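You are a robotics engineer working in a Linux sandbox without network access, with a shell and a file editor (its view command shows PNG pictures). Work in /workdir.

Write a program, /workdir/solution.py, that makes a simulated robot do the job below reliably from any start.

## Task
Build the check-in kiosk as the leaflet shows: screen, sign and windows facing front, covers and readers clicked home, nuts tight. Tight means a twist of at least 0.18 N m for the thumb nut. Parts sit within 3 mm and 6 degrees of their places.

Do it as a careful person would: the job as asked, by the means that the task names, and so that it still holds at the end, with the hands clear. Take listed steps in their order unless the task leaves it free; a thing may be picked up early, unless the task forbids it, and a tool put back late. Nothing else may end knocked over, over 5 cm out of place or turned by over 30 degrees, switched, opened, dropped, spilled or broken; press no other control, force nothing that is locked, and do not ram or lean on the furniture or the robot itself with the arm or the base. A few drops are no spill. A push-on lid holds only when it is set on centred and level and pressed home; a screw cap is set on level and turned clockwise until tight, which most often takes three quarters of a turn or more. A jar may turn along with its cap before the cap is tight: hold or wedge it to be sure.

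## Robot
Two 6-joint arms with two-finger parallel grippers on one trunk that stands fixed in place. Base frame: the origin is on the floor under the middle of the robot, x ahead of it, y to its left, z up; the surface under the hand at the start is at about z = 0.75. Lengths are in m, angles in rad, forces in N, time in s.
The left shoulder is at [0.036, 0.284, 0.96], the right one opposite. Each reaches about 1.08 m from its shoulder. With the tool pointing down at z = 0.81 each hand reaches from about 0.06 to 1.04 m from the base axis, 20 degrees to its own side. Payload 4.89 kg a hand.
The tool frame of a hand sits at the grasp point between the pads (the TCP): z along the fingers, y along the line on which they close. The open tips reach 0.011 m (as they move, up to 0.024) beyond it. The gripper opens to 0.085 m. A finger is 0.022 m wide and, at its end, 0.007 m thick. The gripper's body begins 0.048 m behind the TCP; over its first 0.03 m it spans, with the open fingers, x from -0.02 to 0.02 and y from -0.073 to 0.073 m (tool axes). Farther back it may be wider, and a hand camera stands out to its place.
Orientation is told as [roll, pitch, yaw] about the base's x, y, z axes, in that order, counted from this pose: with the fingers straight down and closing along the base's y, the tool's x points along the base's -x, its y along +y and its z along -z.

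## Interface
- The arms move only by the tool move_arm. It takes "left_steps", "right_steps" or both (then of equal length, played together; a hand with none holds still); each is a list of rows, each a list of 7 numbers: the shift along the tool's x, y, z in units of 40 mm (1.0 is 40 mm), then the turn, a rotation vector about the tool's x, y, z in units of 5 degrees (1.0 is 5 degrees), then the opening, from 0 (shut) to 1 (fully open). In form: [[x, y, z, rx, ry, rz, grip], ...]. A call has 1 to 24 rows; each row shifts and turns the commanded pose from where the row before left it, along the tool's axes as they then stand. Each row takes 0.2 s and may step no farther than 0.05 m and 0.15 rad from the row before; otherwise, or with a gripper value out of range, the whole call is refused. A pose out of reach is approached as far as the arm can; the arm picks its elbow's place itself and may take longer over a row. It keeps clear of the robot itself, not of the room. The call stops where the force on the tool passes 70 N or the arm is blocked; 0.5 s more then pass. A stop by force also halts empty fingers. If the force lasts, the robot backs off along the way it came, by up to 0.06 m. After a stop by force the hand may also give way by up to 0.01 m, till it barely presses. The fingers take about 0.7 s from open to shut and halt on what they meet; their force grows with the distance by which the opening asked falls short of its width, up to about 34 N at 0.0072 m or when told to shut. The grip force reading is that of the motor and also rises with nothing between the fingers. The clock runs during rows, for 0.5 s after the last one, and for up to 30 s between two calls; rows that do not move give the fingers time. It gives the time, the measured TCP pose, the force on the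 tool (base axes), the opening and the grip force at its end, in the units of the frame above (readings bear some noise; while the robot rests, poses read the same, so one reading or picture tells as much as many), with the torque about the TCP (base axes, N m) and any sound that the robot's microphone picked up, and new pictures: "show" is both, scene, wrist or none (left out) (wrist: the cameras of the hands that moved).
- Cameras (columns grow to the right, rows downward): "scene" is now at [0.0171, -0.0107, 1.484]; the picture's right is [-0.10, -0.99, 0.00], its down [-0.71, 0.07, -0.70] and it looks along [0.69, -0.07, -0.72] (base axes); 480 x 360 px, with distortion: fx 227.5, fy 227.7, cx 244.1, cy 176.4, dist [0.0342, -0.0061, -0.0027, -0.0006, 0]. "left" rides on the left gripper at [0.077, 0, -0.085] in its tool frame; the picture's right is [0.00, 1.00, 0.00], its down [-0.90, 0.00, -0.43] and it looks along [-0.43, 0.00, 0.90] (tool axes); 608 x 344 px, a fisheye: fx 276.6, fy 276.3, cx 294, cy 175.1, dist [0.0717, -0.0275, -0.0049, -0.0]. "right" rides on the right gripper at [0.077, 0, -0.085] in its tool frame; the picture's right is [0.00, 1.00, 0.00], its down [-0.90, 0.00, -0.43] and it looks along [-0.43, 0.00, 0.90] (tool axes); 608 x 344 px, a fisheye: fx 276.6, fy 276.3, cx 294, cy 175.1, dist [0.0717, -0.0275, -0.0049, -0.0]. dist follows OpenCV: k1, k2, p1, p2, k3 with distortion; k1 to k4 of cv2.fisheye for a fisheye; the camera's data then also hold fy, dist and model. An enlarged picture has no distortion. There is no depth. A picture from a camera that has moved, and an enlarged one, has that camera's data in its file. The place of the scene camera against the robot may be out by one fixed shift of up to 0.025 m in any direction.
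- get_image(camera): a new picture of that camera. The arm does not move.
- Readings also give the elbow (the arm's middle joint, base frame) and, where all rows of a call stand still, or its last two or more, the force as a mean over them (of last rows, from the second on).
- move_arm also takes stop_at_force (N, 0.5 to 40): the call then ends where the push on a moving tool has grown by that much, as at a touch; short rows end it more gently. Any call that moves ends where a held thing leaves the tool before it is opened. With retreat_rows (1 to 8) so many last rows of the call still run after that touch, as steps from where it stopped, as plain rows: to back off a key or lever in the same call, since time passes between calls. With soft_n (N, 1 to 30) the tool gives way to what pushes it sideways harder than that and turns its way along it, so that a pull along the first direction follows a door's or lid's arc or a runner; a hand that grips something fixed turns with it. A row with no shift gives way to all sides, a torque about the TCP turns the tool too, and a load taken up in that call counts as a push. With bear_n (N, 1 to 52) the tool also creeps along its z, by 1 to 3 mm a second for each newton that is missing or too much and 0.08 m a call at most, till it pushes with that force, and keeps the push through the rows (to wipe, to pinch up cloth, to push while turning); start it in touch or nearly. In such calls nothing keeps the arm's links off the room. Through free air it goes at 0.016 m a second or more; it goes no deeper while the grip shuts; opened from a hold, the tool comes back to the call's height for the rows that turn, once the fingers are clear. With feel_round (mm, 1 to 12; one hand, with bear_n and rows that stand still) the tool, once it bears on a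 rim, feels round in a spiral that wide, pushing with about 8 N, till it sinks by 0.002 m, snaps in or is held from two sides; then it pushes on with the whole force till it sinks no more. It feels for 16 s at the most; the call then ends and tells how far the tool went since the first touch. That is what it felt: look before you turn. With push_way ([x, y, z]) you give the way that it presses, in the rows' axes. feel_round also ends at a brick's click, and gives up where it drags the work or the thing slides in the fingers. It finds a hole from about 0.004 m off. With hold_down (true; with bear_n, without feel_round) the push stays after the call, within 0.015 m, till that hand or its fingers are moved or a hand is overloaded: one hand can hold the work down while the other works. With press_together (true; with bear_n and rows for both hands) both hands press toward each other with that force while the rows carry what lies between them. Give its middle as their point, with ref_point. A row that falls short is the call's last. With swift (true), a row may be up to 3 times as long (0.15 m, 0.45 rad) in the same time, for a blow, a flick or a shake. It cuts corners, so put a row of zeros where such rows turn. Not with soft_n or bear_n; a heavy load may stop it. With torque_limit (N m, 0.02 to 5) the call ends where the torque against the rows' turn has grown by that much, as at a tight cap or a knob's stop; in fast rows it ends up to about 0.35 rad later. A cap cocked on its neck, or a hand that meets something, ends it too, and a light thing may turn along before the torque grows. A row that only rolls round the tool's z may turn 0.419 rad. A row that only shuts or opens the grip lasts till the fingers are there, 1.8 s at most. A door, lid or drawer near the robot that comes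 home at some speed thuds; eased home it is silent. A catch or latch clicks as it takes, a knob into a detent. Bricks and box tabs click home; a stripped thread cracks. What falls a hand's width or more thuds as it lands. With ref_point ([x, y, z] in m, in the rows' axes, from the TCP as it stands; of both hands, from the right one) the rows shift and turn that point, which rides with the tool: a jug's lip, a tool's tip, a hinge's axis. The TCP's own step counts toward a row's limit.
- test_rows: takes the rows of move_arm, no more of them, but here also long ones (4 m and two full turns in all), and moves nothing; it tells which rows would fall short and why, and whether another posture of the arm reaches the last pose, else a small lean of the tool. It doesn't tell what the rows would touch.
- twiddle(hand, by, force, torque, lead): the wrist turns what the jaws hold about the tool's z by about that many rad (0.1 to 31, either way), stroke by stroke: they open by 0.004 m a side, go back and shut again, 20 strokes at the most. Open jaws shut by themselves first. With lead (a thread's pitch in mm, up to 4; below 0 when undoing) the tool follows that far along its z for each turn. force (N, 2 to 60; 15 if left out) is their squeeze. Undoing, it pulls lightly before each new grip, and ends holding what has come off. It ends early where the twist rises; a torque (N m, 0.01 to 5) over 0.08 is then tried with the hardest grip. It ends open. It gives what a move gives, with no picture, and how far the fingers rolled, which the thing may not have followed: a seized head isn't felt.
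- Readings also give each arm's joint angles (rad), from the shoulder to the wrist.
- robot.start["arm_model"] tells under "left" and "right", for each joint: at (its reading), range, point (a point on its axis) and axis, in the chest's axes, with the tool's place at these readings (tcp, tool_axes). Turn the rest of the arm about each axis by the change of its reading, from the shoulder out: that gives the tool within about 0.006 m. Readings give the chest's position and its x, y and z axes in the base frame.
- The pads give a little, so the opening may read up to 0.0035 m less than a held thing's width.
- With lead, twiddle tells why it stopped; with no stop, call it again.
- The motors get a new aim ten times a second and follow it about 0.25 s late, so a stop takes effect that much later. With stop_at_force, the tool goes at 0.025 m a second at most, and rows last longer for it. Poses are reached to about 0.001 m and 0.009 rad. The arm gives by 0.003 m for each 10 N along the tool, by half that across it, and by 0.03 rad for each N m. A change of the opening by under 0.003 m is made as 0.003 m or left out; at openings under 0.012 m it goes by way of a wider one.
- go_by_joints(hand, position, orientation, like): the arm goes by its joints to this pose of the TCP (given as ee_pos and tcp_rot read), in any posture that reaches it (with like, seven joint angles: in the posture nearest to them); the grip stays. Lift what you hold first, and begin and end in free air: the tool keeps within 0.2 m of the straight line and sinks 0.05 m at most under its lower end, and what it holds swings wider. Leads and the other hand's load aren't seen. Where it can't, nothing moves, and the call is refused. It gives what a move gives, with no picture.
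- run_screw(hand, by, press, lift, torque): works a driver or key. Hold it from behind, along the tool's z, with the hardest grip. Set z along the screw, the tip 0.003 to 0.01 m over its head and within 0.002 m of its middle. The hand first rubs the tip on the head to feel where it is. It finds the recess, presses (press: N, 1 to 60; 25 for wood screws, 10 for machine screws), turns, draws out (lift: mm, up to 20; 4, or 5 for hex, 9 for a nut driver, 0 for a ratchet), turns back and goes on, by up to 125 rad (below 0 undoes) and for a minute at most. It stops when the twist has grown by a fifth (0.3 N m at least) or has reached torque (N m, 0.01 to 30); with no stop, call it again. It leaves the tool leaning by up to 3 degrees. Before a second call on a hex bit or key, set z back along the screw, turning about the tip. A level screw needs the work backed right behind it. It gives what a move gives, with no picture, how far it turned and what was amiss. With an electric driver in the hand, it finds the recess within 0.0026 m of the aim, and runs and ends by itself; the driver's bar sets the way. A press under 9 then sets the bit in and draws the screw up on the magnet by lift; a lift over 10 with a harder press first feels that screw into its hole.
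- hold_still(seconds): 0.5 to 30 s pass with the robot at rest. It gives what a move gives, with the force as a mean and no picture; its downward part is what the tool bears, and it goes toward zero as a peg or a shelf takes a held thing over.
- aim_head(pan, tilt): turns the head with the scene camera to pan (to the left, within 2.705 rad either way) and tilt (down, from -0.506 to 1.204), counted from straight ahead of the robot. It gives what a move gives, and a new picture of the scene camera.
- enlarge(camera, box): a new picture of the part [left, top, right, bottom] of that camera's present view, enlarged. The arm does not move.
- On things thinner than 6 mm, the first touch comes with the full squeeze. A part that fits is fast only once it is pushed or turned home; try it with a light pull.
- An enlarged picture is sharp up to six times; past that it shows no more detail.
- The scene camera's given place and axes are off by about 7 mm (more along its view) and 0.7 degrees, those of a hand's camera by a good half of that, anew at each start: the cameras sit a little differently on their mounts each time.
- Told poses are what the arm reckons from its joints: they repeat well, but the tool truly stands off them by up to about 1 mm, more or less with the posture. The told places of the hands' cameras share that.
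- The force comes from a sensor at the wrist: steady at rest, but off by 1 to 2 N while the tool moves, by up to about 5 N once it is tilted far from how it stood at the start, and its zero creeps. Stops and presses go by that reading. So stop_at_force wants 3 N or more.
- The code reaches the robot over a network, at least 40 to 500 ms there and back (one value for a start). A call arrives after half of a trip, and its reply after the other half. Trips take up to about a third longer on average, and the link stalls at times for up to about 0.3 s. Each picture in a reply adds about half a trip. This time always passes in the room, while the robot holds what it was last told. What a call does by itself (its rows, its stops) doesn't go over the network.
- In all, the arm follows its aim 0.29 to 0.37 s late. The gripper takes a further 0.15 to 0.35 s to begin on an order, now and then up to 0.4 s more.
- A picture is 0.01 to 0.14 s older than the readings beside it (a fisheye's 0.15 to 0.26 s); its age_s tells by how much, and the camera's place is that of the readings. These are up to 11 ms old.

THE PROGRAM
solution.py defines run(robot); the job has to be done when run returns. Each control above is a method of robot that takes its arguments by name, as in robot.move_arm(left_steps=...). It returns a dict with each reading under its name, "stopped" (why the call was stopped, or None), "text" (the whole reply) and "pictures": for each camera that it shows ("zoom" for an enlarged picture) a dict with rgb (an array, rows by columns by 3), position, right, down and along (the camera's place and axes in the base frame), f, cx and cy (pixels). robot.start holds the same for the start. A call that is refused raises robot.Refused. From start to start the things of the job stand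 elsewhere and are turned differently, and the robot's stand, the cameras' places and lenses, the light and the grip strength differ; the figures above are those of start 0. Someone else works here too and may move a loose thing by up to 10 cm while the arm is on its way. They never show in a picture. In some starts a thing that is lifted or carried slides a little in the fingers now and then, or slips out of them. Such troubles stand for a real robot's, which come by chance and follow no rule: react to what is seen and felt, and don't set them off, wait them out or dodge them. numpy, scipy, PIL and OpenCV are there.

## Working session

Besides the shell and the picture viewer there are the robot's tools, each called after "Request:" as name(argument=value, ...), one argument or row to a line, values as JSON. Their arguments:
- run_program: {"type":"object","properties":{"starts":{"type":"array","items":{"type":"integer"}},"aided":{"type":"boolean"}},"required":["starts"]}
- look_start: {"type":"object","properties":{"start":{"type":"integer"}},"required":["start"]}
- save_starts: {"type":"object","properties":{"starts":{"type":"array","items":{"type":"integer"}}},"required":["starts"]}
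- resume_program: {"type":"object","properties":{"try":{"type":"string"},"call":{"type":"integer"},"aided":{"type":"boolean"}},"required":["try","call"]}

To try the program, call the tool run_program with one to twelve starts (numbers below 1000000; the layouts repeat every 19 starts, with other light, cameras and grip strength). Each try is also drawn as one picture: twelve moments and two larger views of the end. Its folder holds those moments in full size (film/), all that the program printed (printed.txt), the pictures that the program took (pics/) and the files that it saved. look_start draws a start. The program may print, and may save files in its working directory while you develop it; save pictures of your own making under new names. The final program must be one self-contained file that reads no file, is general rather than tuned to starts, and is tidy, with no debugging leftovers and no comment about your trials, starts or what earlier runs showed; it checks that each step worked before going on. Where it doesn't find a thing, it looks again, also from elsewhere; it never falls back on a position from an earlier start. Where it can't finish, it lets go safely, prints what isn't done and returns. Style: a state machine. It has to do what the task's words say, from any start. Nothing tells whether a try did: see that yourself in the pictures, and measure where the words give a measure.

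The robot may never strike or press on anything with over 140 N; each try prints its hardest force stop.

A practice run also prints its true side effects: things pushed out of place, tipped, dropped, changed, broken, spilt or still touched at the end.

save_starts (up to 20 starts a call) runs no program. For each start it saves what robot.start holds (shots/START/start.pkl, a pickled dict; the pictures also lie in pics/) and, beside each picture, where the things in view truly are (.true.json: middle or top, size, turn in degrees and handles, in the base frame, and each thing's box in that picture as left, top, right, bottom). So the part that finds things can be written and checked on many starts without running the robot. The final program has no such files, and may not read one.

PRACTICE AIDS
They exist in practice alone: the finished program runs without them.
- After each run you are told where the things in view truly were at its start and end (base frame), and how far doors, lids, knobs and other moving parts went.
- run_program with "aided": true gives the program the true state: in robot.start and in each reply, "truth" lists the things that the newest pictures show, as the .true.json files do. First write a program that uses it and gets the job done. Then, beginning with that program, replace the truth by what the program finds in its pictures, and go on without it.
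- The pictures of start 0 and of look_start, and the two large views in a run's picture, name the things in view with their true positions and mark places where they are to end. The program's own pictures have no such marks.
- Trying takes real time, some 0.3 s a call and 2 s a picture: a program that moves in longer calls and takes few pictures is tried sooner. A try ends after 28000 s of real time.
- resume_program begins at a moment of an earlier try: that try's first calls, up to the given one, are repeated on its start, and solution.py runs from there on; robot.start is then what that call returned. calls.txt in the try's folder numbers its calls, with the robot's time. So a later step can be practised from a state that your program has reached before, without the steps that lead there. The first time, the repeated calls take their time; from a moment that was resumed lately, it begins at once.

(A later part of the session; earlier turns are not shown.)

```bash
cd /workdir; cat src/a_geom.py src/b_models.py
```

```text
"""Builds the check-in kiosk from its leaflet.

The parts are found and followed by fitting their edge models to enlarged hand-camera
pictures. A planner picks a grasp that is free at both ends of each move, and lays a part
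down in between where it has to be turned over. A state machine takes each part through
look, grasp, carry, fit and check.
"""
import collections
import enum
import functools
import itertools

import cv2
import numpy as np
from scipy.spatial.transform import Rotation

# ---------------------------------------------------------------- geometry

X, Y, Z = np.eye(3)
MM = 1e-3
TABLE = 0.75
BOARD = 0.009
FINGERS_DOWN = np.diag([-1.0, 1.0, -1.0])
inv = np.linalg.inv
norm = np.linalg.norm


def rot(vector):
    return Rotation.from_rotvec(vector).as_matrix()


def rotvec(matrix):
    return Rotation.from_matrix(matrix).as_rotvec()


def unit(v):
    v = np.asarray(v, float)
    return v / np.maximum(norm(v, axis=-1, keepdims=True), 1e-12)


def pose(place=(0, 0, 0), axes=np.eye(3)):
    T = np.eye(4)
    T[:3, :3], T[:3, 3] = axes, place
    return T


def turned(axis, degrees):
    return pose(axes=rot(axis * np.radians(degrees)))


def shifted(T, by):
    return pose(T[:3, 3] + by, T[:3, :3])


def apply(T, points):
    return np.asarray(points, float) @ T[:3, :3].T + T[:3, 3]


def heading(T):
    return np.arctan2(T[1, 0], T[0, 0])


def angle(a, b):
    return np.arctan2(norm(np.cross(a, b)), a @ b)


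def swing(a, b):
    """Rotation vector of the shortest turn from direction a to direction b."""
    return unit(np.cross(a, b)) * angle(a, b)


def gap(A, B):
    """Distance and angle between two poses."""
    return norm(A[:3, 3] - B[:3, 3]), norm(rotvec(A[:3, :3].T @ B[:3, :3]))


class Boxes:
    """A set of oriented boxes."""

    def __init__(self, mid=(), half=(), axes=None):
        self.mid = np.reshape(mid, (-1, 3)).astype(float)
        self.half = np.reshape(half, (-1, 3)).astype(float)
        self.axes = np.tile(np.eye(3), (len(self.mid), 1, 1)) if axes is None else axes

    def __len__(self):
        return len(self.mid)

    def __getitem__(self, which):
        return Boxes(self.mid[which], self.half[which], self.axes[which].reshape(-1, 3, 3))

    def __add__(self, other):
        return Boxes(np.r_[self.mid, other.mid], np.r_[self.half, other.half],
                     np.r_[self.axes, other.axes])

    def at(self, T):
        return Boxes(apply(T, self.mid), self.half, T[:3, :3] @ self.axes)

    def grown(self, by):
        return Boxes(self.mid, self.half + by, self.axes)

    def corners(self):
        signs = np.array(list(itertools.product((-1, 1), repeat=3)))
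        reach = np.einsum("bij,bcj->bci", self.axes, self.half[:, None] * signs)
        return (self.mid[:, None] + reach).reshape(-1, 3)

    def depth(self, points):
        """How far each point lies inside each box (below zero: outside)."""
        local = np.einsum("bji,pbj->pbi", self.axes, points[:, None] - self.mid)
        return (self.half - np.abs(local)).min(2)

    def hide(self, points, eye):
        """For each point and box, whether the box lies between the point and the eye."""
        start = np.einsum("bji,bj->bi", self.axes, eye - self.mid)
        ray = ((points - eye) @ self.axes).transpose(1, 0, 2)
        ray[np.abs(ray) < 1e-9] = 1e-9
        half = self.half - 0.4 * MM
        a, b = (-half - start) / ray, (half - start) / ray
        enter, leave = np.minimum(a, b).max(2), np.maximum(a, b).min(2)
        return (enter < leave) & (enter < 1) & (leave > 0)

    def clearance(self, other, far=0.03):
        """Smallest gap to the other boxes by separating axes (below zero: they overlap)."""
        apart = other.mid[None] - self.mid[:, None]
        span, other_span = (np.einsum("bij,bj->bi", np.abs(s.axes), s.half) for s in (self, other))
        i, j = np.nonzero((np.abs(apart) - span[:, None] - other_span).max(2) < far)
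        if not len(i):
            return far
        A, B = self.axes[i].transpose(0, 2, 1), other.axes[j].transpose(0, 2, 1)
        ways = np.concatenate([A, B, np.cross(A[:, :, None], B[:, None]).reshape(-1, 9, 3)], 1)
        length = norm(ways, axis=2)
        gaps = (np.abs(ways @ apart[i, j][..., None])
                - np.abs(ways @ self.axes[i]) @ self.half[i][..., None]
                - np.abs(ways @ other.axes[j]) @ other.half[j][..., None])[..., 0]
        gaps = np.where(length > 0.01, gaps / np.maximum(length, 0.01), -1.0)
        return min(far, gaps.max(1).min())


class Shape:
    """A thing's solids and the edges that a camera sees of it, written in millimetres.

    Each edge sample holds the centre of its rounding, its direction, the normals of the two
    faces that meet there, the rounding's radius and the solid that it belongs to.
    """

    def __init__(self, spacing=4.0):
        self.spacing = spacing
        self.solids = Boxes()
        self.samples = np.zeros((0, 14))

    def _add(self, centre, along, first, second, radius):
        centre = np.atleast_2d(centre)
        columns = [np.broadcast_to(v, centre.shape) for v in (centre * MM, along, first, second)]
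        extra = np.tile([radius * MM, len(self.solids) - 1], (len(centre), 1))
        self.samples = np.r_[self.samples, np.hstack(columns + [extra])]

    def _spread(self, length):
        count = max(2, round(length / self.spacing))
        return ((np.arange(count) + 0.5) / count - 0.5)[:, None] * (length - min(2, length / 3))

    def _solid(self, wide, deep, z, at):
        half = np.array([wide, deep, z[1] - z[0]]) / 2
        mid = np.array([*at, (z[0] + z[1]) / 2])
        self.solids += Boxes(mid * MM, half * MM)
        return mid, half

    def block(self, wide, deep, z, at=(0, 0), bevel=0.6):
        mid, half = self._solid(wide, deep, z, at)
        for k, a, b in itertools.product(range(3), (-1, 1), (-1, 1)):
            first, second = a * np.eye(3)[k - 1], b * np.eye(3)[k - 2]
            centre = mid + (first + second) * (half - bevel)
            along = np.eye(3)[k]
            self._add(centre + self._spread(2 * half[k]) * along, along, first, second, bevel)
        return self

    def rod(self, across, z, at=(0, 0), bevel=0.0):
        mid, half = self._solid(across, across, z, at)
        for way in (Z, -Z):
            self._add(mid + self._spread(2 * half[2]) * Z, way, 0 * Z, 0 * Z, across / 2)
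            out = self._spokes(across)
            centre = mid + way * (half[2] - bevel) + out * (across / 2 - bevel)
            self._add(centre, np.cross(Z, out), way, out, bevel)
        return self

    def _spokes(self, across):
        count = max(12, round(np.pi * across / self.spacing))
        turn = np.arange(count) * 2 * np.pi / count
        return np.c_[np.cos(turn), np.sin(turn), 0 * turn]

    def square(self, wide, deep, at, facing=Z):
        """A window, or the rim of a hole, on the last solid."""
        across = np.cross(facing, X)
        for way, other, length, width in ((X, across, wide, deep), (across, X, deep, wide)):
            for side in (-0.5, 0.5):
                centre = at + side * width * other + self._spread(length) * way
                self._add(centre, way, facing, facing, 0)
        return self

    def circle(self, across, at, facing=Z):
        out = self._spokes(across)
        self._add(at + out * across / 2, np.cross(Z, out), facing, facing, 0)
        return self

    def join(self, other, T):
        """Takes in another shape at that pose."""
        samples = other.samples[::max(round(self.spacing / other.spacing), 1)].copy()
        samples[:, :12] = (samples[:, :12].reshape(-1, 3) @ T[:3, :3].T).reshape(-1, 12)
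        samples[:, :3] += T[:3, 3]
        samples[:, 13] += len(self.solids)
        self.samples = np.r_[self.samples, samples]
        self.solids += other.solids.at(T)
        return self

    def done(self):
        """Drops the edges that are buried in, or flush with, another solid."""
        centre, _, first, second, radius, owner = self._columns()
        others = np.arange(len(self.solids)) != owner[:, None]
        corner = centre + (first + second) * radius[:, None]
        covered = [((self.solids.depth(corner + (a * first + b * second) * 0.1 * MM) > 0)
                    & others).any(1) for a, b in ((1, 1), (1, -1), (-1, 1))]
        free = (covered[0] == (covered[1] | covered[2])) & ~(covered[1] & covered[2])
        self.samples = self.samples[free]
        corners = self.solids.corners()
        self.low, self.high = corners.min(0), corners.max(0)
        self.mid, self.size = (self.low + self.high) / 2, self.high - self.low
        return self

    def travel(self, A, B):
        """How far its corners move, at the most, from one pose to another."""
        corners = self.solids.corners()
        return norm(apply(A, corners) - apply(B, corners), axis=1).max()

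    def _columns(self):
        s = self.samples
        return s[:, 0:3], s[:, 3:6], s[:, 6:9], s[:, 9:12], s[:, 12], s[:, 13].astype(int)

    def outline(self, eye):
        """Points and directions of the edges seen from the eye, all in the thing's own frame."""
        centre, along, first, second, radius, owner = self._columns()
        view = unit(eye - centre)
        a, b = (first * view).sum(1), (second * view).sum(1)
        bulge = first + second
        side = unit(np.cross(along, view))
        side[(side * bulge).sum(1) < 0] *= -1
        points = centre + radius[:, None] * np.where(((a > 0) & (b > 0))[:, None], unit(bulge), side)
        seen = ((np.maximum(a, b) > 0.2) | ~bulge.any(1)) & (np.abs((along * view).sum(1)) < 0.96)
        index = np.flatnonzero(seen)
        if len(self.solids) > 1:
            probe = points[index] + bulge[index] * radius[index, None] * 0.4
            hidden = self.solids.hide(probe, eye)
            hidden[np.arange(len(index)), owner[index]] = False
            index = index[~hidden.any(1)]
        return points[index], along[index], index


# ---------------------------------------------------------------- the things of the job

BOX_TURNS = sorted(np.round(Rotation.create_group("O").as_matrix()), key=lambda R: -np.trace(R) - 9 * R[2, 2])
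HALF_TURN = [rot(Z * k * np.pi) for k in range(2)]
QUARTER_TURNS = [rot(Z * k * np.pi / 2) for k in range(4)]
ROUND = [rot(Z * k * np.pi / 6) for k in range(12)]


def either_way_up(turns):
    return turns + [turn @ rot(X * np.pi) for turn in turns]


class Kind:
    """One sort of thing (lengths in mm).

    colour: its top's tint against the base plate, and how far that may be off.
    same: the turns that change nothing about it.
    face: the print, window or hole (middle, normal, width, height) that tells which way it faces.
    grips: where the pads may close on it, as (height, axis, width).
    """

    def __init__(self, name, shape, colour, same=(np.eye(3),), face=None, grips=()):
        self.name, self.shape, self.face, self.grips = name, shape.done(), face, grips
        self.colour = np.array(colour, np.float32)
        self.round = len(same) >= len(ROUND)
        self.same = np.array([pose(shape.mid - R @ shape.mid, R) for R in same])
        self.body = shape.solids[[shape.solids.half.prod(1).argmax()]]
        core = shape.solids[(2 * shape.solids.half[:, 0] > 0.7 * shape.size[0])].corners()
        mid, size = (core.min(0) + core.max(0)) / 2, np.ptp(core, axis=0)
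        self.alike = []
        for R in BOX_TURNS:
            known = any(np.allclose(A[:3, :3] @ S, R) for A in self.alike for S in same)
            if np.allclose(np.abs(R) @ size, size, atol=2.5 * MM) and not known:
                self.alike.append(pose(mid - R @ mid, R))

    def likeness(self, tints):
        return np.exp(-(((tints - self.colour[0]) / self.colour[1]) ** 2).sum(-1) / 8)

    def resting(self, R, height=TABLE):
        """Its pose at this orientation, with its middle over the origin and its foot at that height."""
        middle = R @ self.shape.mid
        foot = (self.shape.solids.corners() @ R[2]).min()
        return pose((-middle[0], -middle[1], height - foot), R)

    def rests(self):
        """The orientations in which it stands or lies on a level top, upright first."""
        found = []
        for R in BOX_TURNS:
            on_end = abs(R[2, 0]) > 0.5 and self.shape.size[0] > 0.1 - MM
            known = any(np.allclose(R[2] @ S[:3, :3], A[2]) for A in found for S in self.same)
            if not on_end and not known:
                found.append(R)
        return found

    def steady(self, R):
        """Whether it stays put when it is set down this way."""
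        corners = apply(self.resting(R, 0), self.shape.solids.corners())
        foot = corners[corners[:, 2] < 0.5 * MM]
        rolls = self.round and abs(R[2, 2]) < 0.5
        return not rolls and np.ptp(foot[:, :2], axis=0).min() > 0.15 * corners[:, 2].max()

    def stances(self, any_side):
        """The poses to look for at first: on the table, on a board, or propped on a board's edge."""
        small = self.shape.size.max() < 0.07
        leans = [rot(rot(Z * k * np.pi / 3) @ X * 0.3) for k in range(6 * small)]
        poses = []
        for R in self.rests()[:None if any_side else 1]:
            poses += [self.resting(R, TABLE + height) for height in (0, BOARD / 2, BOARD, 0.014)]
            poses += [self.resting(lean @ R) for lean in leans]
        return poses

    def falls(self):
        """The poses to look for after a fall, a list for each side: on top of things or leaning on them."""
        groups = {}
        for R in self.rests():
            size = np.abs(R) @ self.shape.size
            poses = [self.resting(R, TABLE + height) for height in np.arange(0, 0.055, 0.0045)]
            for axis, length in ((Y, max(size[0], size[2])), (X, max(size[1], size[2]))):
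                step = min(0.012 / length, 0.27)
                for lean in np.arange(step, min(0.09 / length, 0.8), step):
                    poses += [self.resting(rot(axis * lean * way) @ R, TABLE + height)
                              for way in (1, -1) for height in (0.002, 0.012)]
            groups.setdefault(np.abs(R[2]).argmax() if len(self.shape.solids) == 1 else tuple(R[2]), poses)
        return list(groups.values())


def base_shape():
    shape = Shape(5).block(260, 200, (0, 14), bevel=1.5).block(199.6, 37.8, (14, 26), (0, 68.2), 0.8)
    for x, wide in ((-70, 51.1), (0, 63.1), (70, 51.1)):
        shape.square(wide, 29.1, (x, 68.2, 25))
    for x in (-92, 92):
        shape.block(32.2, 30.3, (14, 42), (x, 0), 0.8).square(24.3, 22.3, (x, 0, 41))
    shape.block(43.7, 43.7, (14, 18.7), (-94, -66)).rod(10, (18.7, 45), (-94, -66), 0.8)
    shape.block(28.4, 21.4, (14, 25), (-22, -66), 1).square(12.4, 5.3, (-22, -66, 24))
    shape.block(23.4, 23.4, (14, 25), (42, -66), 1).square(9.3, 9.3, (42, -66, 24))
    return shape.block(30.8, 30.8, (14, 24), (100, -66), 0.8).square(22.8, 22.8, (100, -66, 23))


def post_shape():
    shape = Shape(3).block(24, 22, (0, 28)).block(10.2, 10.8, (28, 150), bevel=0.1)
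    for y in (-8.1, 8.1):
        shape.block(23.6, 5.4, (28, 150), (0, y), 0.2)
    return shape.rod(6, (150, 172), bevel=0.8)


def rail_shape():
    shape = Shape(3).block(216, 24, (0, 12), bevel=0.1).circle(7.9, (-92, 0, 12)).circle(7.9, (92, 0, 12))
    return shape.block(108, 14.4, (12, 21), bevel=1).square(100.5, 6.4, (0, 0, 20))


def ring_shape(across, hole, high):
    return Shape(2).rod(across, (0, high)).circle(hole, (0, 0, high)).circle(hole, (0, 0, 0), -Z)


def reader_shape(peg, body, window):
    shape = Shape(2).block(*peg[:2], (0, peg[2]), bevel=0.1)
    shape.block(*body[:2], (peg[2], peg[2] + body[2]), bevel=2)
    return shape.square(*window[:2], (0, -body[1] / 2, window[2]), -Y)


def printer_cover_shape():
    return Shape(2).block(51, 51, (0, 40)).square(34, 6, (0, -25.5, 17.8), -Y).square(45, 45, (0, 0, 1), -Z)


def board_shape(*racks):
    shape = Shape(8).block(238, 298, (0, 9), bevel=1)
    for at, wide, deep, high in racks:
        shape.block(wide, deep, (9, 9 + high), at, 1.5)
    return shape


def leaflet_shape():
    shape = Shape(10).block(420, 4, (0, 302))
    for z in (51, 139):
        shape.square(402, 88, (0, -2, z), -Y)
    return shape


GREY = ((0.03, -0.03, 0.3), (0.07, 0.1, 9.0))
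WHITE = ((0.03, -0.05, 0.42), (0.06, 0.08, 0.3))
BLACK = ((0.03, -0.02, -0.42), (0.07, 0.08, 0.3))
WOOD = ((0.17, -0.27, 0.03), (0.1, 0.15, 0.4))
TEAL = ((-0.52, -0.03, -0.1), (0.2, 0.1, 0.4))
GREEN = ((-0.53, -0.44, -0.22), (0.2, 0.15, 0.4))
RED = ((0.7, -0.07, -0.18), (0.25, 0.12, 0.4))
ORANGE = ((0.55, -0.48, 0.03), (0.18, 0.2, 0.4))
BLUE = ((-0.23, 0.46, -0.15), (0.15, 0.2, 0.4))

BASE = Kind("base", base_shape(), ((0, 0, 0), (0.2, 0.25, 1)))
LEAFLET = Kind("leaflet", leaflet_shape(), GREY)
PACK = Kind("power pack", Shape(2).block(62, 28, (0, 30)), GREEN, either_way_up(HALF_TURN),
            grips=((15, Y, 28), (15, Z, 30), (15, X, 62)))
BLOCK = Kind("ballast block", Shape(2).block(50, 28, (0, 30)), GREY, either_way_up(HALF_TURN),
             grips=((15, Y, 28), (15, Z, 30), (15, X, 50)))
COVER = Kind("ballast cover", Shape(3).block(207, 45, (0, 36)).square(201, 39, (0, 0, 1), -Z), WHITE, HALF_TURN,
             grips=((18, Y, 45), (18, Z, 36)))
POST = Kind("post", post_shape(), GREY, HALF_TURN, grips=((124, Y, 21.6), (75, Y, 21.6), (75, X, 23.6)))
SILL = Kind("sill", Shape(3).block(146, 20, (0, 16), bevel=1).block(172, 9, (0, 16), bevel=1), BLACK,
            either_way_up(HALF_TURN), grips=((8, Y, 20), (8, Z, 16)))
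TABLET = Kind("tablet", Shape(3).block(172, 9, (0, 105), bevel=1), BLACK,
              face=((0, -4.5, 38.5), -Y, 82, 25), grips=((82, Y, 9),))
RAIL = Kind("rail", rail_shape(), WHITE, HALF_TURN, grips=((6, Y, 24),))
SIGN = Kind("sign", Shape(3).block(100, 6, (0, 46)), TEAL,
            face=((0, -3, 35.5), -Y, 74, 11), grips=((31, Y, 6),))
NUT = Kind("thumb nut", Shape(2).rod(14, (0, 4)).rod(27.5, (4, 15)).circle(6.5, (0, 0, 15)), BLACK, ROUND,
           grips=((9.5, Y, 27.4), (7.5, Z, 15)))
HOLDER = Kind("stylus holder", Shape(2).block(22, 22, (0, 40)).square(11, 11, (0, 0, 38)), WHITE,
              QUARTER_TURNS, face=((0, 0, 38.5), Z, 11, 11), grips=((24, Y, 22),))
ROLL = Kind("label roll", ring_shape(37.6, 12, 28), WHITE, either_way_up(ROUND),
            grips=((14, Y, 37.4), (14, Z, 28)))
STYLUS = Kind("stylus", Shape(3).rod(9, (0, 95), bevel=1), RED, either_way_up(ROUND), grips=((72, Y, 9),))
ORANGE_READER = Kind("orange reader", reader_shape((8.6, 8.6, 10.5), (30, 28, 42), (20, 18, 32.6)), ORANGE,
                     face=((0, -14, 32.6), -Y, 20, 18), grips=((31.5, X, 30), (31.5, Y, 28)))
BLUE_READER = Kind("blue reader", reader_shape((12, 5, 10.5), (44, 24, 36), (34, 17, 31.2)), BLUE,
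                   face=((0, -12, 31.2), -Y, 34, 17), grips=((28, X, 44), (28, Y, 24)))
PRINTER_COVER = Kind("printer cover", printer_cover_shape(), TEAL,
                     face=((0, -25.5, 17.8), -Y, 34, 6), grips=((22, X, 51), (22, Y, 51)))

# Each parts board, a part that comes in one of its racks, and where that rack is.
BOARDS = (
    (Kind("frame board", board_shape(((0, 60), 114, 18, 12), ((0, 125), 188, 22, 16),
                                     ((-96, 60), 38, 36, 20), ((96, 60), 38, 36, 20)), WOOD), SIGN, (0, 60, 0)),
    (Kind("small parts board", board_shape(((-82, 35), 31, 23, 13), ((-74, 113), 22, 22, 30),
                                           ((76, 112), 27, 27, 13)), WOOD), BLUE_READER, (-82, 35, 0)),
)
LOOSE_KINDS = (POST, TABLET, SIGN, COVER, RAIL, SILL, PRINTER_COVER, BLUE_READER, STYLUS, PACK,
               ORANGE_READER, ROLL, NUT, HOLDER, BLOCK)


class Place:
    """Where a part belongs on the base (mm), how deep it goes in, and how hard it is pushed home (N).

    A part that spans both posts goes in end by end: ends says how far out those are, and how
    far each may keep back from its post as it goes in.
    """

    def __init__(self, kind, at, depth, push, clicks=False, ends=None):
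        self.kind, self.pose, self.depth = kind, pose(np.multiply(at, MM)), depth * MM
        self.push, self.clicks, self.ends = push, clicks, ends


LEAFLET_STEPS = (
    Place(PACK, (0, 68.2, 14), 12, 8),
    Place(BLOCK, (-70, 68.2, 14), 12, 8),
    Place(BLOCK, (70, 68.2, 14), 12, 8),
    Place(COVER, (0, 68.2, 14), 30, 34, clicks=True),
    Place(POST, (-92, 0, 14), 28, 20),
    Place(POST, (92, 0, 14), 28, 20),
    Place(SILL, (0, 0, 42), 122, 8, ends=(86, 1.4)),
    Place(TABLET, (0, 0, 58), 106, 8, ends=(86, 1.4)),
    Place(RAIL, (0, 0, 164), 22, 10, ends=(92, 0)),
    Place(NUT, (-92, 0, 176), 10, 4),
    Place(NUT, (92, 0, 176), 10, 4),
    Place(SIGN, (0, 0, 176), 9, 10),
    Place(HOLDER, (100, -66, 14), 10, 10),
    Place(ROLL, (-94, -66, 18.7), 26, 5),
    Place(ORANGE_READER, (42, -66, 14.5), 10.5, 34, clicks=True),
    Place(BLUE_READER, (-22, -66, 14.5), 10.5, 34, clicks=True),
    Place(PRINTER_COVER, (-94, -66, 14), 33, 34, clicks=True),
    Place(STYLUS, (100, -66, 17), 37, 4),
)
```

```bash
cd /workdir; cat src/c_vision.py
```

```text
# ---------------------------------------------------------------- edge fitting

CAMERA = pose([0.077, 0, -0.085], np.array([[0, -0.9018, -0.4322], [1, 0, 0], [0, -0.4322, 0.9018]]))
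FAINT = 0.04
PRINTED = 0.17


def sample(image, u, v):
    return cv2.remap(image, u.astype(np.float32), v.astype(np.float32), cv2.INTER_LINEAR,
                     borderMode=cv2.BORDER_REPLICATE)


def line_map(image, faint):
    """Each pixel's edge as a vector at twice its angle, at most 1 long."""
    gx, gy = (cv2.Sobel(image, -1, dx, 1 - dx, scale=0.25) for dx in (1, 0))
    xx, yy, xy = (cv2.transform(a * b, np.ones((1, 3))) for a, b in ((gx, gx), (gy, gy), (gx, gy)))
    return cv2.merge([yy - xx, -2 * xy]) / (xx + yy + faint ** 2)[..., None]


class Camera:
    """A hand camera's place on the tool, and how the base plate's colour looks to it."""

    def __init__(self):
        self.mount = CAMERA.copy()
        self.plate = np.log([150.0, 150.0, 150.0])


class View:
    """An enlarged picture, with where it was taken from and what stood in front of it."""

    def __init__(self, picture, tool, camera, fingers):
        self.rgb = np.ascontiguousarray(picture["rgb"], np.uint8)
        self.f, self.centre = picture["f"], np.array([picture["cx"], picture["cy"]]) - 0.5
        self.tool, self.camera, self.fingers = tool, camera, fingers
        self.size = np.array(self.rgb.shape[1::-1])
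        self._soft = {}
        self.clear = np.ones(self.rgb.shape[:2], np.uint8)
        for corners in fingers.corners().reshape(-1, 8, 3):
            pixels, depth = self.project(corners)
            if depth.min() > 0.01:
                cv2.fillConvexPoly(self.clear, cv2.convexHull(pixels.astype(np.int32)), 0)

    @property
    def pose(self):
        return self.tool @ self.camera.mount

    def soft(self, blur):
        """The picture's logarithm, blurred by about so many pixels."""
        level = int(np.clip(np.round(np.log2(max(blur, 0.1) / 0.8)), 0, 3))
        if level not in self._soft:
            image = np.log(self.rgb.astype(np.float32) + 30)
            self._soft[level] = cv2.GaussianBlur(image, (0, 0), 0.8 * 2 ** level)
        return self._soft[level]

    def project(self, points):
        T = self.pose
        local = (points - T[:3, 3]) @ T[:3, :3]
        depth = np.maximum(local[..., 2], 1e-3)
        return self.f * local[..., :2] / depth[..., None] + self.centre, depth

    def shows(self, points, others=None):
        pixels, _ = self.project(points)
        seen = ((pixels > 4) & (pixels < self.size - 5)).all(1)
        blockers = self.fingers if others is None else self.fingers + others
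        if len(blockers) and seen.any():
            seen[seen] = ~blockers.hide(points[seen], self.pose[:3, 3]).any(1)
        return seen

    def colours(self, points):
        pixels, _ = self.project(points)
        return sample(self.soft(0.8), pixels[:, :1], pixels[:, 1:])[:, 0]

    def trace(self, points, along, reach):
        """Looks across each model edge for the picture's edge.

        Gives the edge's normal in the picture, the found edge's place along that normal, and
        its strength from 0 to 1.
        """
        pixels, depth = self.project(points)
        way = unit(self.project(points + along * MM)[0] - pixels)
        normal = way[:, ::-1] * (1, -1)
        step = max(reach * self.f / np.median(depth) / 9, 0.6)
        ticks = np.arange(-11, 12)
        stretch = max(step, min(3.0, 0.6 * MM * self.f / np.median(depth)), 1.2)
        grid = (pixels[:, None, None] + normal[:, None, None] * (ticks * step)[:, None, None]
                + way[:, None, None] * (np.arange(-2, 3) * stretch)[:, None])
        grid = grid.reshape(len(points), -1, 2)
        patch = sample(self.soft(0.8 * step), grid[..., 0], grid[..., 1]).reshape(-1, len(ticks), 5, 3)
        slope = patch[:, 2:] - patch[:, :-2]
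        mean = slope.mean(2)
        slant = norm(slope[:, :, 3:].mean(2) - slope[:, :, :2].mean(2), axis=2)
        rise = norm(mean, axis=2)
        peak = (rise[:, 1:-1] >= rise[:, :-2]) & (rise[:, 1:-1] > rise[:, 2:])
        clean = np.maximum(rise - 0.5 * slant, 0)[:, 1:-1] ** 2
        strength = peak * clean / (clean + FAINT ** 2)
        nearness = np.exp(-0.5 * (ticks[2:-2] / 6.0) ** 2)
        best = (strength * (0.15 + rise[:, 1:-1]) ** 0.5 * nearness).argmax(1)
        rows = np.arange(len(points))
        a, b, c = (rise[rows, best + k] for k in range(3))
        offset = ticks[2:-2][best] + np.clip(0.5 * (a - c) / np.minimum(a - 2 * b + c, -1e-9), -1, 1)
        return normal, (normal * pixels).sum(1) + offset * step, strength[rows, best]

    def misses(self, points, normal, found):
        """How far, in metres, the found edges lie off the points, and which way that is."""
        pixels, depth = self.project(points)
        flat = (pixels - self.centre) / self.f
        way = np.c_[normal, -(normal * flat).sum(1)] @ self.pose[:3, :3].T
        return (found - (normal * pixels).sum(1)) * depth / self.f, way


def match(shape, T, view, reach, others=None):
    """The shape's edges at pose T paired with the edges of one view."""
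    points, along, index = shape.outline(apply(inv(T), view.pose[:3, 3]))
    seen = view.shows(apply(T, points), others)
    if seen.sum() < 3:
        return None
    points, along = points[seen], along[seen]
    return (points, *view.trace(apply(T, points), along @ T[:3, :3].T, reach), index[seen])


def matches(shape, T, views, reach, others=None):
    pairs = ((view, match(shape, T, view, reach, others)) for view in views)
    return [(view, *pair) for view, pair in pairs if pair is not None]


def agreement(shape, T, views, others=None):
    """The share of the shape's visible edges that the views bear out, and how many are visible."""
    hits = []
    for view, points, normal, found, strength, _ in matches(shape, T, views, 1.2 * MM, others):
        points = apply(T, points)
        slack = 0.4 * MM + 0.7 * view.project(points)[1] / view.f
        hits.append(strength * np.exp(-0.5 * (view.misses(points, normal, found)[0] / slack) ** 2))
    hits = np.concatenate(hits + [[]])
    return hits.sum() / (len(hits) + 5), len(hits)


def around(T, middle, axes, spans, steps):
    """Poses near T: shifted along two axes and turned about a third (mm and degrees)."""
    ticks = [np.arange(-(span // step), span // step + 1) * step for span, step in zip(spans, steps)]
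    shifts = (ticks[0][:, None, None] * axes[0] + ticks[1][:, None] * axes[1]).reshape(-1, 3) * MM
    poses = np.array([pose(middle) @ turned(axes[2], turn) @ pose(-middle) @ T for turn in ticks[2]])
    poses = np.repeat(poses[:, None], len(shifts), 1)
    poses[..., :3, 3] += shifts
    return poses.reshape(-1, 4, 4)


def hunt(shape, poses, views, blur, others=None):
    """The one of these poses whose edges the views, blurred by so many mm, bear out best."""
    T, votes = poses[len(poses) // 2], np.zeros(len(poses))
    for view in views:
        points, along, _ = shape.outline(apply(inv(T), view.pose[:3, 3]))
        seen = np.flatnonzero(view.shows(apply(T, points), others))
        if len(seen) < 3:
            continue
        seen = seen[::len(seen) // 150 + 1]
        ends = np.r_[points[seen], points[seen] + along[seen] * MM]
        pixels, depth = view.project(ends @ poses[:, :3, :3].transpose(0, 2, 1) + poses[:, None, :3, 3])
        pixels, ahead = np.split(pixels, 2, 1)
        u, v = np.moveaxis(unit(ahead - pixels), 2, 0)
        sigma = max(blur * MM * view.f / np.median(depth), 0.8)
        lines = line_map(cv2.GaussianBlur(view.soft(0.8), (0, 0), sigma), FAINT / sigma)
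        lines = sample(lines * view.clear[..., None], pixels[..., 0], pixels[..., 1])
        votes += (lines[..., 0] * (u * u - v * v) + lines[..., 1] * 2 * u * v).sum(1)
    return poses[votes.argmax()]


def belief(spread, axes=np.eye(3)):
    """The weight of knowing a pose within so many mm along, and degrees about, the axes."""
    frame = np.kron(np.eye(2), axes)
    return frame @ np.diag(np.multiply(spread, [MM] * 3 + [np.pi / 180] * 3) ** -2.0) @ frame.T


FREE = belief((20, 20, 20, 20, 20, 20))
LEVEL = belief((20, 20, 20, 0.05, 0.05, 20))
ON_TOP = belief((20, 20, 0.05, 0.02, 0.02, 20))


def solve(shape, T, pairs, reach, first, weight, camera=None):
    """Moves T, and the camera on its mount if one is given, to close the gaps between paired edges."""
    for _ in range(3):
        middle = apply(T, shape.mid)
        drift = np.r_[middle - apply(first, shape.mid), rotvec(T[:3, :3] @ first[:3, :3].T)]
        H, g = np.eye(12) * 1e4, np.r_[-weight @ drift, np.zeros(6)]
        H[:6, :6] = weight
        for view, points, normal, found, strength, _ in pairs:
            points, eye = apply(T, points), view.pose
            miss, way = view.misses(points, normal, found)
            J = np.c_[way, np.cross(points - middle, way), np.zeros((len(way), 6))]
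            if camera is not None:
                J[:, 6:] = -np.c_[way @ eye[:3, :3], np.cross(points - eye[:3, 3], way) @ eye[:3, :3]]
            noise = 0.1 * MM + 0.3 * norm(middle - eye[:3, 3]) / view.f
            trust = strength / (1 + (miss / (0.3 * reach)) ** 2) ** 2 * shape.spacing / 15 / noise ** 2
            H += J.T @ (J * trust[:, None])
            g += J.T @ (trust * miss)
        step = np.linalg.solve(H, g)
        T = pose(middle + step[:3], rot(step[3:6])) @ pose(-middle) @ T
        if camera is not None:
            camera.mount = camera.mount @ pose(step[6:9], rot(step[9:]))
    return T


def fit(shape, T, views, reaches, others=None, weight=FREE, first=None, camera=None):
    """The pose near T that lays the shape's edges on those found within each reach (mm) in turn."""
    first = T if first is None else first
    for reach in np.multiply(reaches, MM):
        T = solve(shape, T, matches(shape, T, views, reach, others), reach, first, weight, camera)
    return T


def calibrate(camera, views, T):
    """Finds how a camera truly sits on its hand from views of the base; gives the base's pose."""
    shape, pairs = BASE.shape, []
    for view in views:
        ray = unit(T[:3, 3] - view.pose[:3, 3])
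        poses = [around(shifted(T, ray * far * MM), T[:3, 3], (X, Y, Z), (22, 22, 2), (2, 2, 1))
                 for far in (-16, -8, 0, 8, 16)]
        seen = hunt(shape, np.concatenate(poses), [view], 0.8)
        pairs += matches(shape, fit(shape, seen, [view], (3, 2, 2, 1.5)), [view], 1.5 * MM)
    for reach in (0.1, 0.02, 0.005):
        T = solve(shape, T, pairs, reach, T, LEVEL, camera)
    T = fit(shape, T, views, (2, 1.5, 1, 1), weight=LEVEL, camera=camera)
    plate = apply(T, np.mgrid[-60:61:10, -35:36:10, 14:15].reshape(3, -1).T * MM)
    camera.plate = np.median(np.concatenate([view.colours(plate) for view in views]), 0)
    return T


def tint(logs):
    """Red over green, blue over green, and brightness."""
    return np.stack([logs[..., 0] - logs[..., 1], logs[..., 2] - logs[..., 1], logs.mean(-1)], -1)


def top_tint(kind, T, views, others):
    """The colour of the side that is uppermost."""
    solid = kind.body.at(T)
    up = np.abs(solid.axes[0, 2]).argmax()
    grid = np.insert(np.mgrid[-0.7:0.7:5j, -0.7:0.7:5j].reshape(2, -1).T, up, np.sign(solid.axes[0, 2, up]), 1)
    points = solid.mid + (grid * solid.half) @ solid.axes[0].T
    seen = [(view, points[view.shows(points, others)]) for view in views]
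    colours = [view.colours(points) - view.camera.plate for view, points in seen if len(points)]
    return np.median(tint(np.concatenate(colours)), 0) if colours else kind.colour[0]


def print_contrast(kind, T, views, others):
    """How much the place where the print should be stands out from its surround; None if unseen."""
    middle, normal, wide, high = kind.face
    grid = np.mgrid[-0.5:0.5:11j, -0.5:0.5:11j].reshape(2, -1).T
    rim = grid[np.abs(grid).max(1) == 0.5]
    flat = np.r_[grid * (wide - 2, high - 2), rim * (wide + 4, high + 4)]
    points = apply(T, (middle + flat @ [X, np.cross(normal, X)]) * MM)
    values, weights = [], []
    for view in views:
        square_on = unit(view.pose[:3, 3] - points.mean(0)) @ T[:3, :3] @ normal
        if square_on > 0.3 and view.shows(points, others).mean() > 0.9:
            inside, outside = np.split(view.colours(points), [len(grid)])
            values.append(norm(inside.mean(0) - np.median(outside, 0)))
            weights.append(square_on ** 2)
    return np.average(values, weights=weights) if values else None


# ---------------------------------------------------------------- searching the table

class Relief:
    """The edges and colours that several views agree on, level by level above the table.

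    What the known solids take up or hide is left out.
    """

    CELL, STEP, WAYS, MARGIN = 2 * MM, 3 * MM, 12, 0.25

    def __init__(self, views, low, high, known=Boxes()):
        self.views, self.low, self.known = views, np.array(low), known.corners().reshape(-1, 8, 3)
        self.cells = np.ceil((np.array(high) - low) / self.CELL).astype(int)
        self.pad = round(self.MARGIN / self.CELL)
        self.levels = {}

    def level(self, k):
        if k not in self.levels:
            total = np.zeros((*self.cells[::-1], 6), np.float32)
            for view in self.views:
                self._lay(view, TABLE + k * self.STEP, total)
            lines = [np.round(127 * total[..., i] / (total[..., 5] + 0.3)).astype(np.int8) for i in (0, 1)]
            self.levels[k] = lines, tint(total[..., 2:5] / (total[..., 5:] + 0.001)).astype(np.float16)
        return self.levels[k]

    def edges(self, k, way):
        """How strong, from 0 to 7, the edges are that run one way at one level, padded and in one row."""
        (a, b), turn = self.level(k)[0], way * 2 * np.pi / self.WAYS
        strength = cv2.addWeighted(a, np.cos(turn) / 16, b, np.sin(turn) / 16, 0)
        return np.pad(np.clip(strength, 0, 7).view(np.uint8), self.pad).ravel()

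    def _lay(self, view, height, total):
        eye, fine = view.pose, self.CELL / 2
        corners = np.array([(0, 0), (1, 0), (0, 1), (1, 1)]) * view.size
        rays = np.c_[(corners - view.centre) / view.f, np.ones(4)] @ eye[:3, :3].T
        ground = eye[:2, 3] + rays[:, :2] * (eye[2, 3] - height) / np.maximum(-rays[:, 2:], 0.2)
        first = np.clip((ground.min(0) - self.low) // self.CELL, 0, self.cells).astype(int)
        last = np.clip((ground.max(0) - self.low) // self.CELL, 0, self.cells).astype(int)
        if (last - first).min() < 2 or eye[2, 3] < height + 0.08:
            return
        origin = np.r_[self.low + first * self.CELL - fine / 2, height]
        lens = np.array([[view.f, 0, view.centre[0]], [0, view.f, view.centre[1]], [0, 0, 1]])
        plane = lens @ eye[:3, :3].T @ np.c_[X * fine, Y * fine, origin - eye[:3, 3]]
        size, flags = tuple(last - first), cv2.INTER_LINEAR | cv2.WARP_INVERSE_MAP
        flat = cv2.warpPerspective(view.soft(0.8), plane, tuple(2 * (last - first)), flags=flags,
                                   borderMode=cv2.BORDER_REPLICATE)
        lines = line_map(flat, 1.5 * FAINT)
        lines, flat = (cv2.resize(v, size, interpolation=cv2.INTER_AREA) for v in (lines, flat))
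        clear = cv2.warpPerspective(view.clear, plane @ np.diag([2, 2, 1]), size, flags=flags)
        above = self.known[self.known[..., 2].max(1) > height - self.STEP] - eye[:3, 3]
        drop = eye[2, 3] - height
        shadows = eye[:2, 3] + above[..., :2] * drop / np.clip(-above[..., 2:], 0.03, drop)
        for corners in np.round((shadows - self.low) / self.CELL - first).astype(np.int32):
            hull = cv2.convexHull(corners)
            cv2.polylines(cv2.fillConvexPoly(clear, hull, 0), [hull], True, 0, 2)
        layer = np.dstack([lines, flat - view.camera.plate.astype(np.float32), np.ones_like(clear)])
        total[first[1]:last[1], first[0]:last[0]] += layer * clear[..., None]

    def search(self, kind, poses, count, yaws=None):
        """The likeliest places for a thing that rests in one of these poses, turned any way."""
        shape, wide = kind.shape, self.cells[0] + 2 * self.pad
        length, edges = self.cells[1] * wide, functools.lru_cache(100)(self.edges)
        best = np.zeros(self.cells[::-1], np.float32)
        which = np.zeros((*self.cells[::-1], 2), np.int16)
        for n, T in enumerate(poses):
            points, along, _ = shape.outline(apply(inv(T), 3 * Z))
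            points, along = apply(T, points), along @ T[:3, :3].T
            chosen = np.flatnonzero(np.abs(along[:, 2]) < 0.6)
            chosen = chosen[np.linspace(0, len(chosen) - 1, 36).round().astype(int)]
            points, along = points[chosen], along[chosen]
            levels = np.round((points[:, 2] - TABLE) / self.STEP).astype(int)
            spins = sum(np.allclose(S[:3, :3] @ T[2, :3], T[2, :3]) for S in kind.same)
            step = np.degrees(3 * MM / norm(points[:, :2], axis=1).max())
            top, top_yaw = np.zeros(length, np.uint8), np.zeros(length, np.int16)
            for yaw in yaws or range(0, 360 // spins, max(round(step), 1)):
                cells = np.round(apply(turned(Z, yaw), points)[:, :2] / self.CELL).astype(int)
                starts = (cells[:, 1] + self.pad) * wide + cells[:, 0]
                ways = (np.arctan2(along[:, 1], along[:, 0]) + np.radians(yaw)) / np.pi * self.WAYS
                votes = np.zeros(length, np.uint8)
                for k, way, start in zip(levels, ways.round().astype(int) % self.WAYS, starts):
                    votes += edges(k, way)[start:start + length]
                np.putmask(top_yaw, votes > top, yaw)
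                np.maximum(top, votes, out=top)
            top, top_yaw = (v.reshape(-1, wide)[:, self.pad:-self.pad] for v in (top, top_yaw))
            patch = int(np.clip(0.7 * np.ptp(points[:, :2], axis=0).min() / self.CELL, 2, 12))
            tints = self.level(np.sort(levels)[18])[1].astype(np.float32)
            score = top * (0.4 + 0.6 * cv2.blur(kind.likeness(tints), (patch, patch)))
            better = score > best
            best[better], which[better, 0], which[better, 1] = score[better], n, top_yaw[better]
        found = []
        for _ in range(count):
            row, column = np.unravel_index(best.argmax(), best.shape)
            n, yaw = which[row, column]
            place = self.low + np.array([column, row]) * self.CELL
            found.append((best[row, column], shifted(turned(Z, yaw) @ poses[n], np.r_[place, 0])))
            cv2.circle(best, (int(column), int(row)), 7, 0, -1)
        return found


def likelihood(kind, T, views, others):
    """How well edges and colour bear out a thing at this pose, from 0 to 1."""
    return agreement(kind.shape, T, views, others)[0] * (0.4 + 0.6 * kind.likeness(top_tint(kind, T, views, others)))


def facing(kind, T, views, others):
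    """The likeliest of the poses that look like T, and whether the print was plainly seen."""
    options = []
    for turn in kind.alike:
        guess = fit(kind.shape, T @ turn, views, (2, 1.5, 1.2), others)
        contrast = kind.face and print_contrast(kind, guess, views, others)
        printed = 0 if contrast is None else np.interp(contrast - PRINTED, (-0.1, 0.15, 1), (-0.2, 0.3, 0.6))
        options.append((*agreement(kind.shape, guess, views, others), printed, guess))
    edges = np.mean([option[1] for option in options]) + 1

    def merit(option):
        share, count, printed, guess = option
        return (share - 0.35) * count / edges + printed + 0.015 * guess[2, 2]

    _, _, printed, T = max(options, key=merit)
    return T, printed > 0.15


def examine(kind, T, views, others):
    """Fits a thing near T whichever way it faces; gives how well it is borne out, and its pose."""
    shape = kind.shape
    views = [view for view in views if view.shows(apply(T, shape.mid[None]))[0] or shape.size.max() > 0.1]
    T = facing(kind, fit(shape, T, views, (5, 4, 3, 2, 1.5), others), views, others)[0]
    return likelihood(kind, T, views, others), T


def settle(kind, T, views, others):
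    """Fits a thing closely: level if that is borne out about as well as any tilt."""
    shape, up = kind.shape, np.abs(T[2, :3]).argmax()
    axes = rot(swing(T[:3, up] * np.sign(T[2, up]), Z)) @ T[:3, :3]
    middle = apply(T, shape.mid)
    level = [shifted(kind.resting(axes, TABLE + height), middle * (1, 1, 0)) for height in (0, BOARD)]
    level.append(pose(middle - axes @ shape.mid, axes))
    fits = []
    for reaches in ((2, 1.5, 1, 1), (5, 3, 2, 1.5, 1)):
        for guess in level:
            if abs(apply(guess, shape.mid)[2] - middle[2]) < 7 * MM:
                fits.append((0.05, fit(shape, guess, views, reaches, others, LEVEL)))
        fits.append((0, fit(shape, T, views, reaches, others)))
    return max(fits, key=lambda entry: entry[0] + agreement(shape, entry[1], views, others)[0])[1]


def slide(shape, T, tool, views, others):
    """The pose of a part that was at T between the pads, and may have slid or swung there since."""
    axes = tool[:3, :3]
    x, y, z = axes.T
    turn = min(np.degrees(3 * MM / norm(shape.size)), 2.5)
    poses = around(T, apply(tool, 0.01 * Z), (x, z, y), (12, 18, 11 * turn), (1.2, 1.2, turn))
    firm, loose = belief((0.5, 0.7, 0.5, 0.3, 0.5, 0.4), axes), belief((5, 0.7, 5, 0.3, 8, 0.4), axes)
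    guesses = (T, firm), (T, loose), (hunt(shape, poses, views, 0.5, others), loose)
    fits = [fit(shape, guess, views, (2, 1.5, 1, 1), others, weight) for guess, weight in guesses]
    doubt = 0.08 if len(views) > 1 else 0.15
    return max(fits, key=lambda found: agreement(shape, found, views, others)[0]
               - doubt * min(shape.travel(T, found) / 0.006, 1))
```

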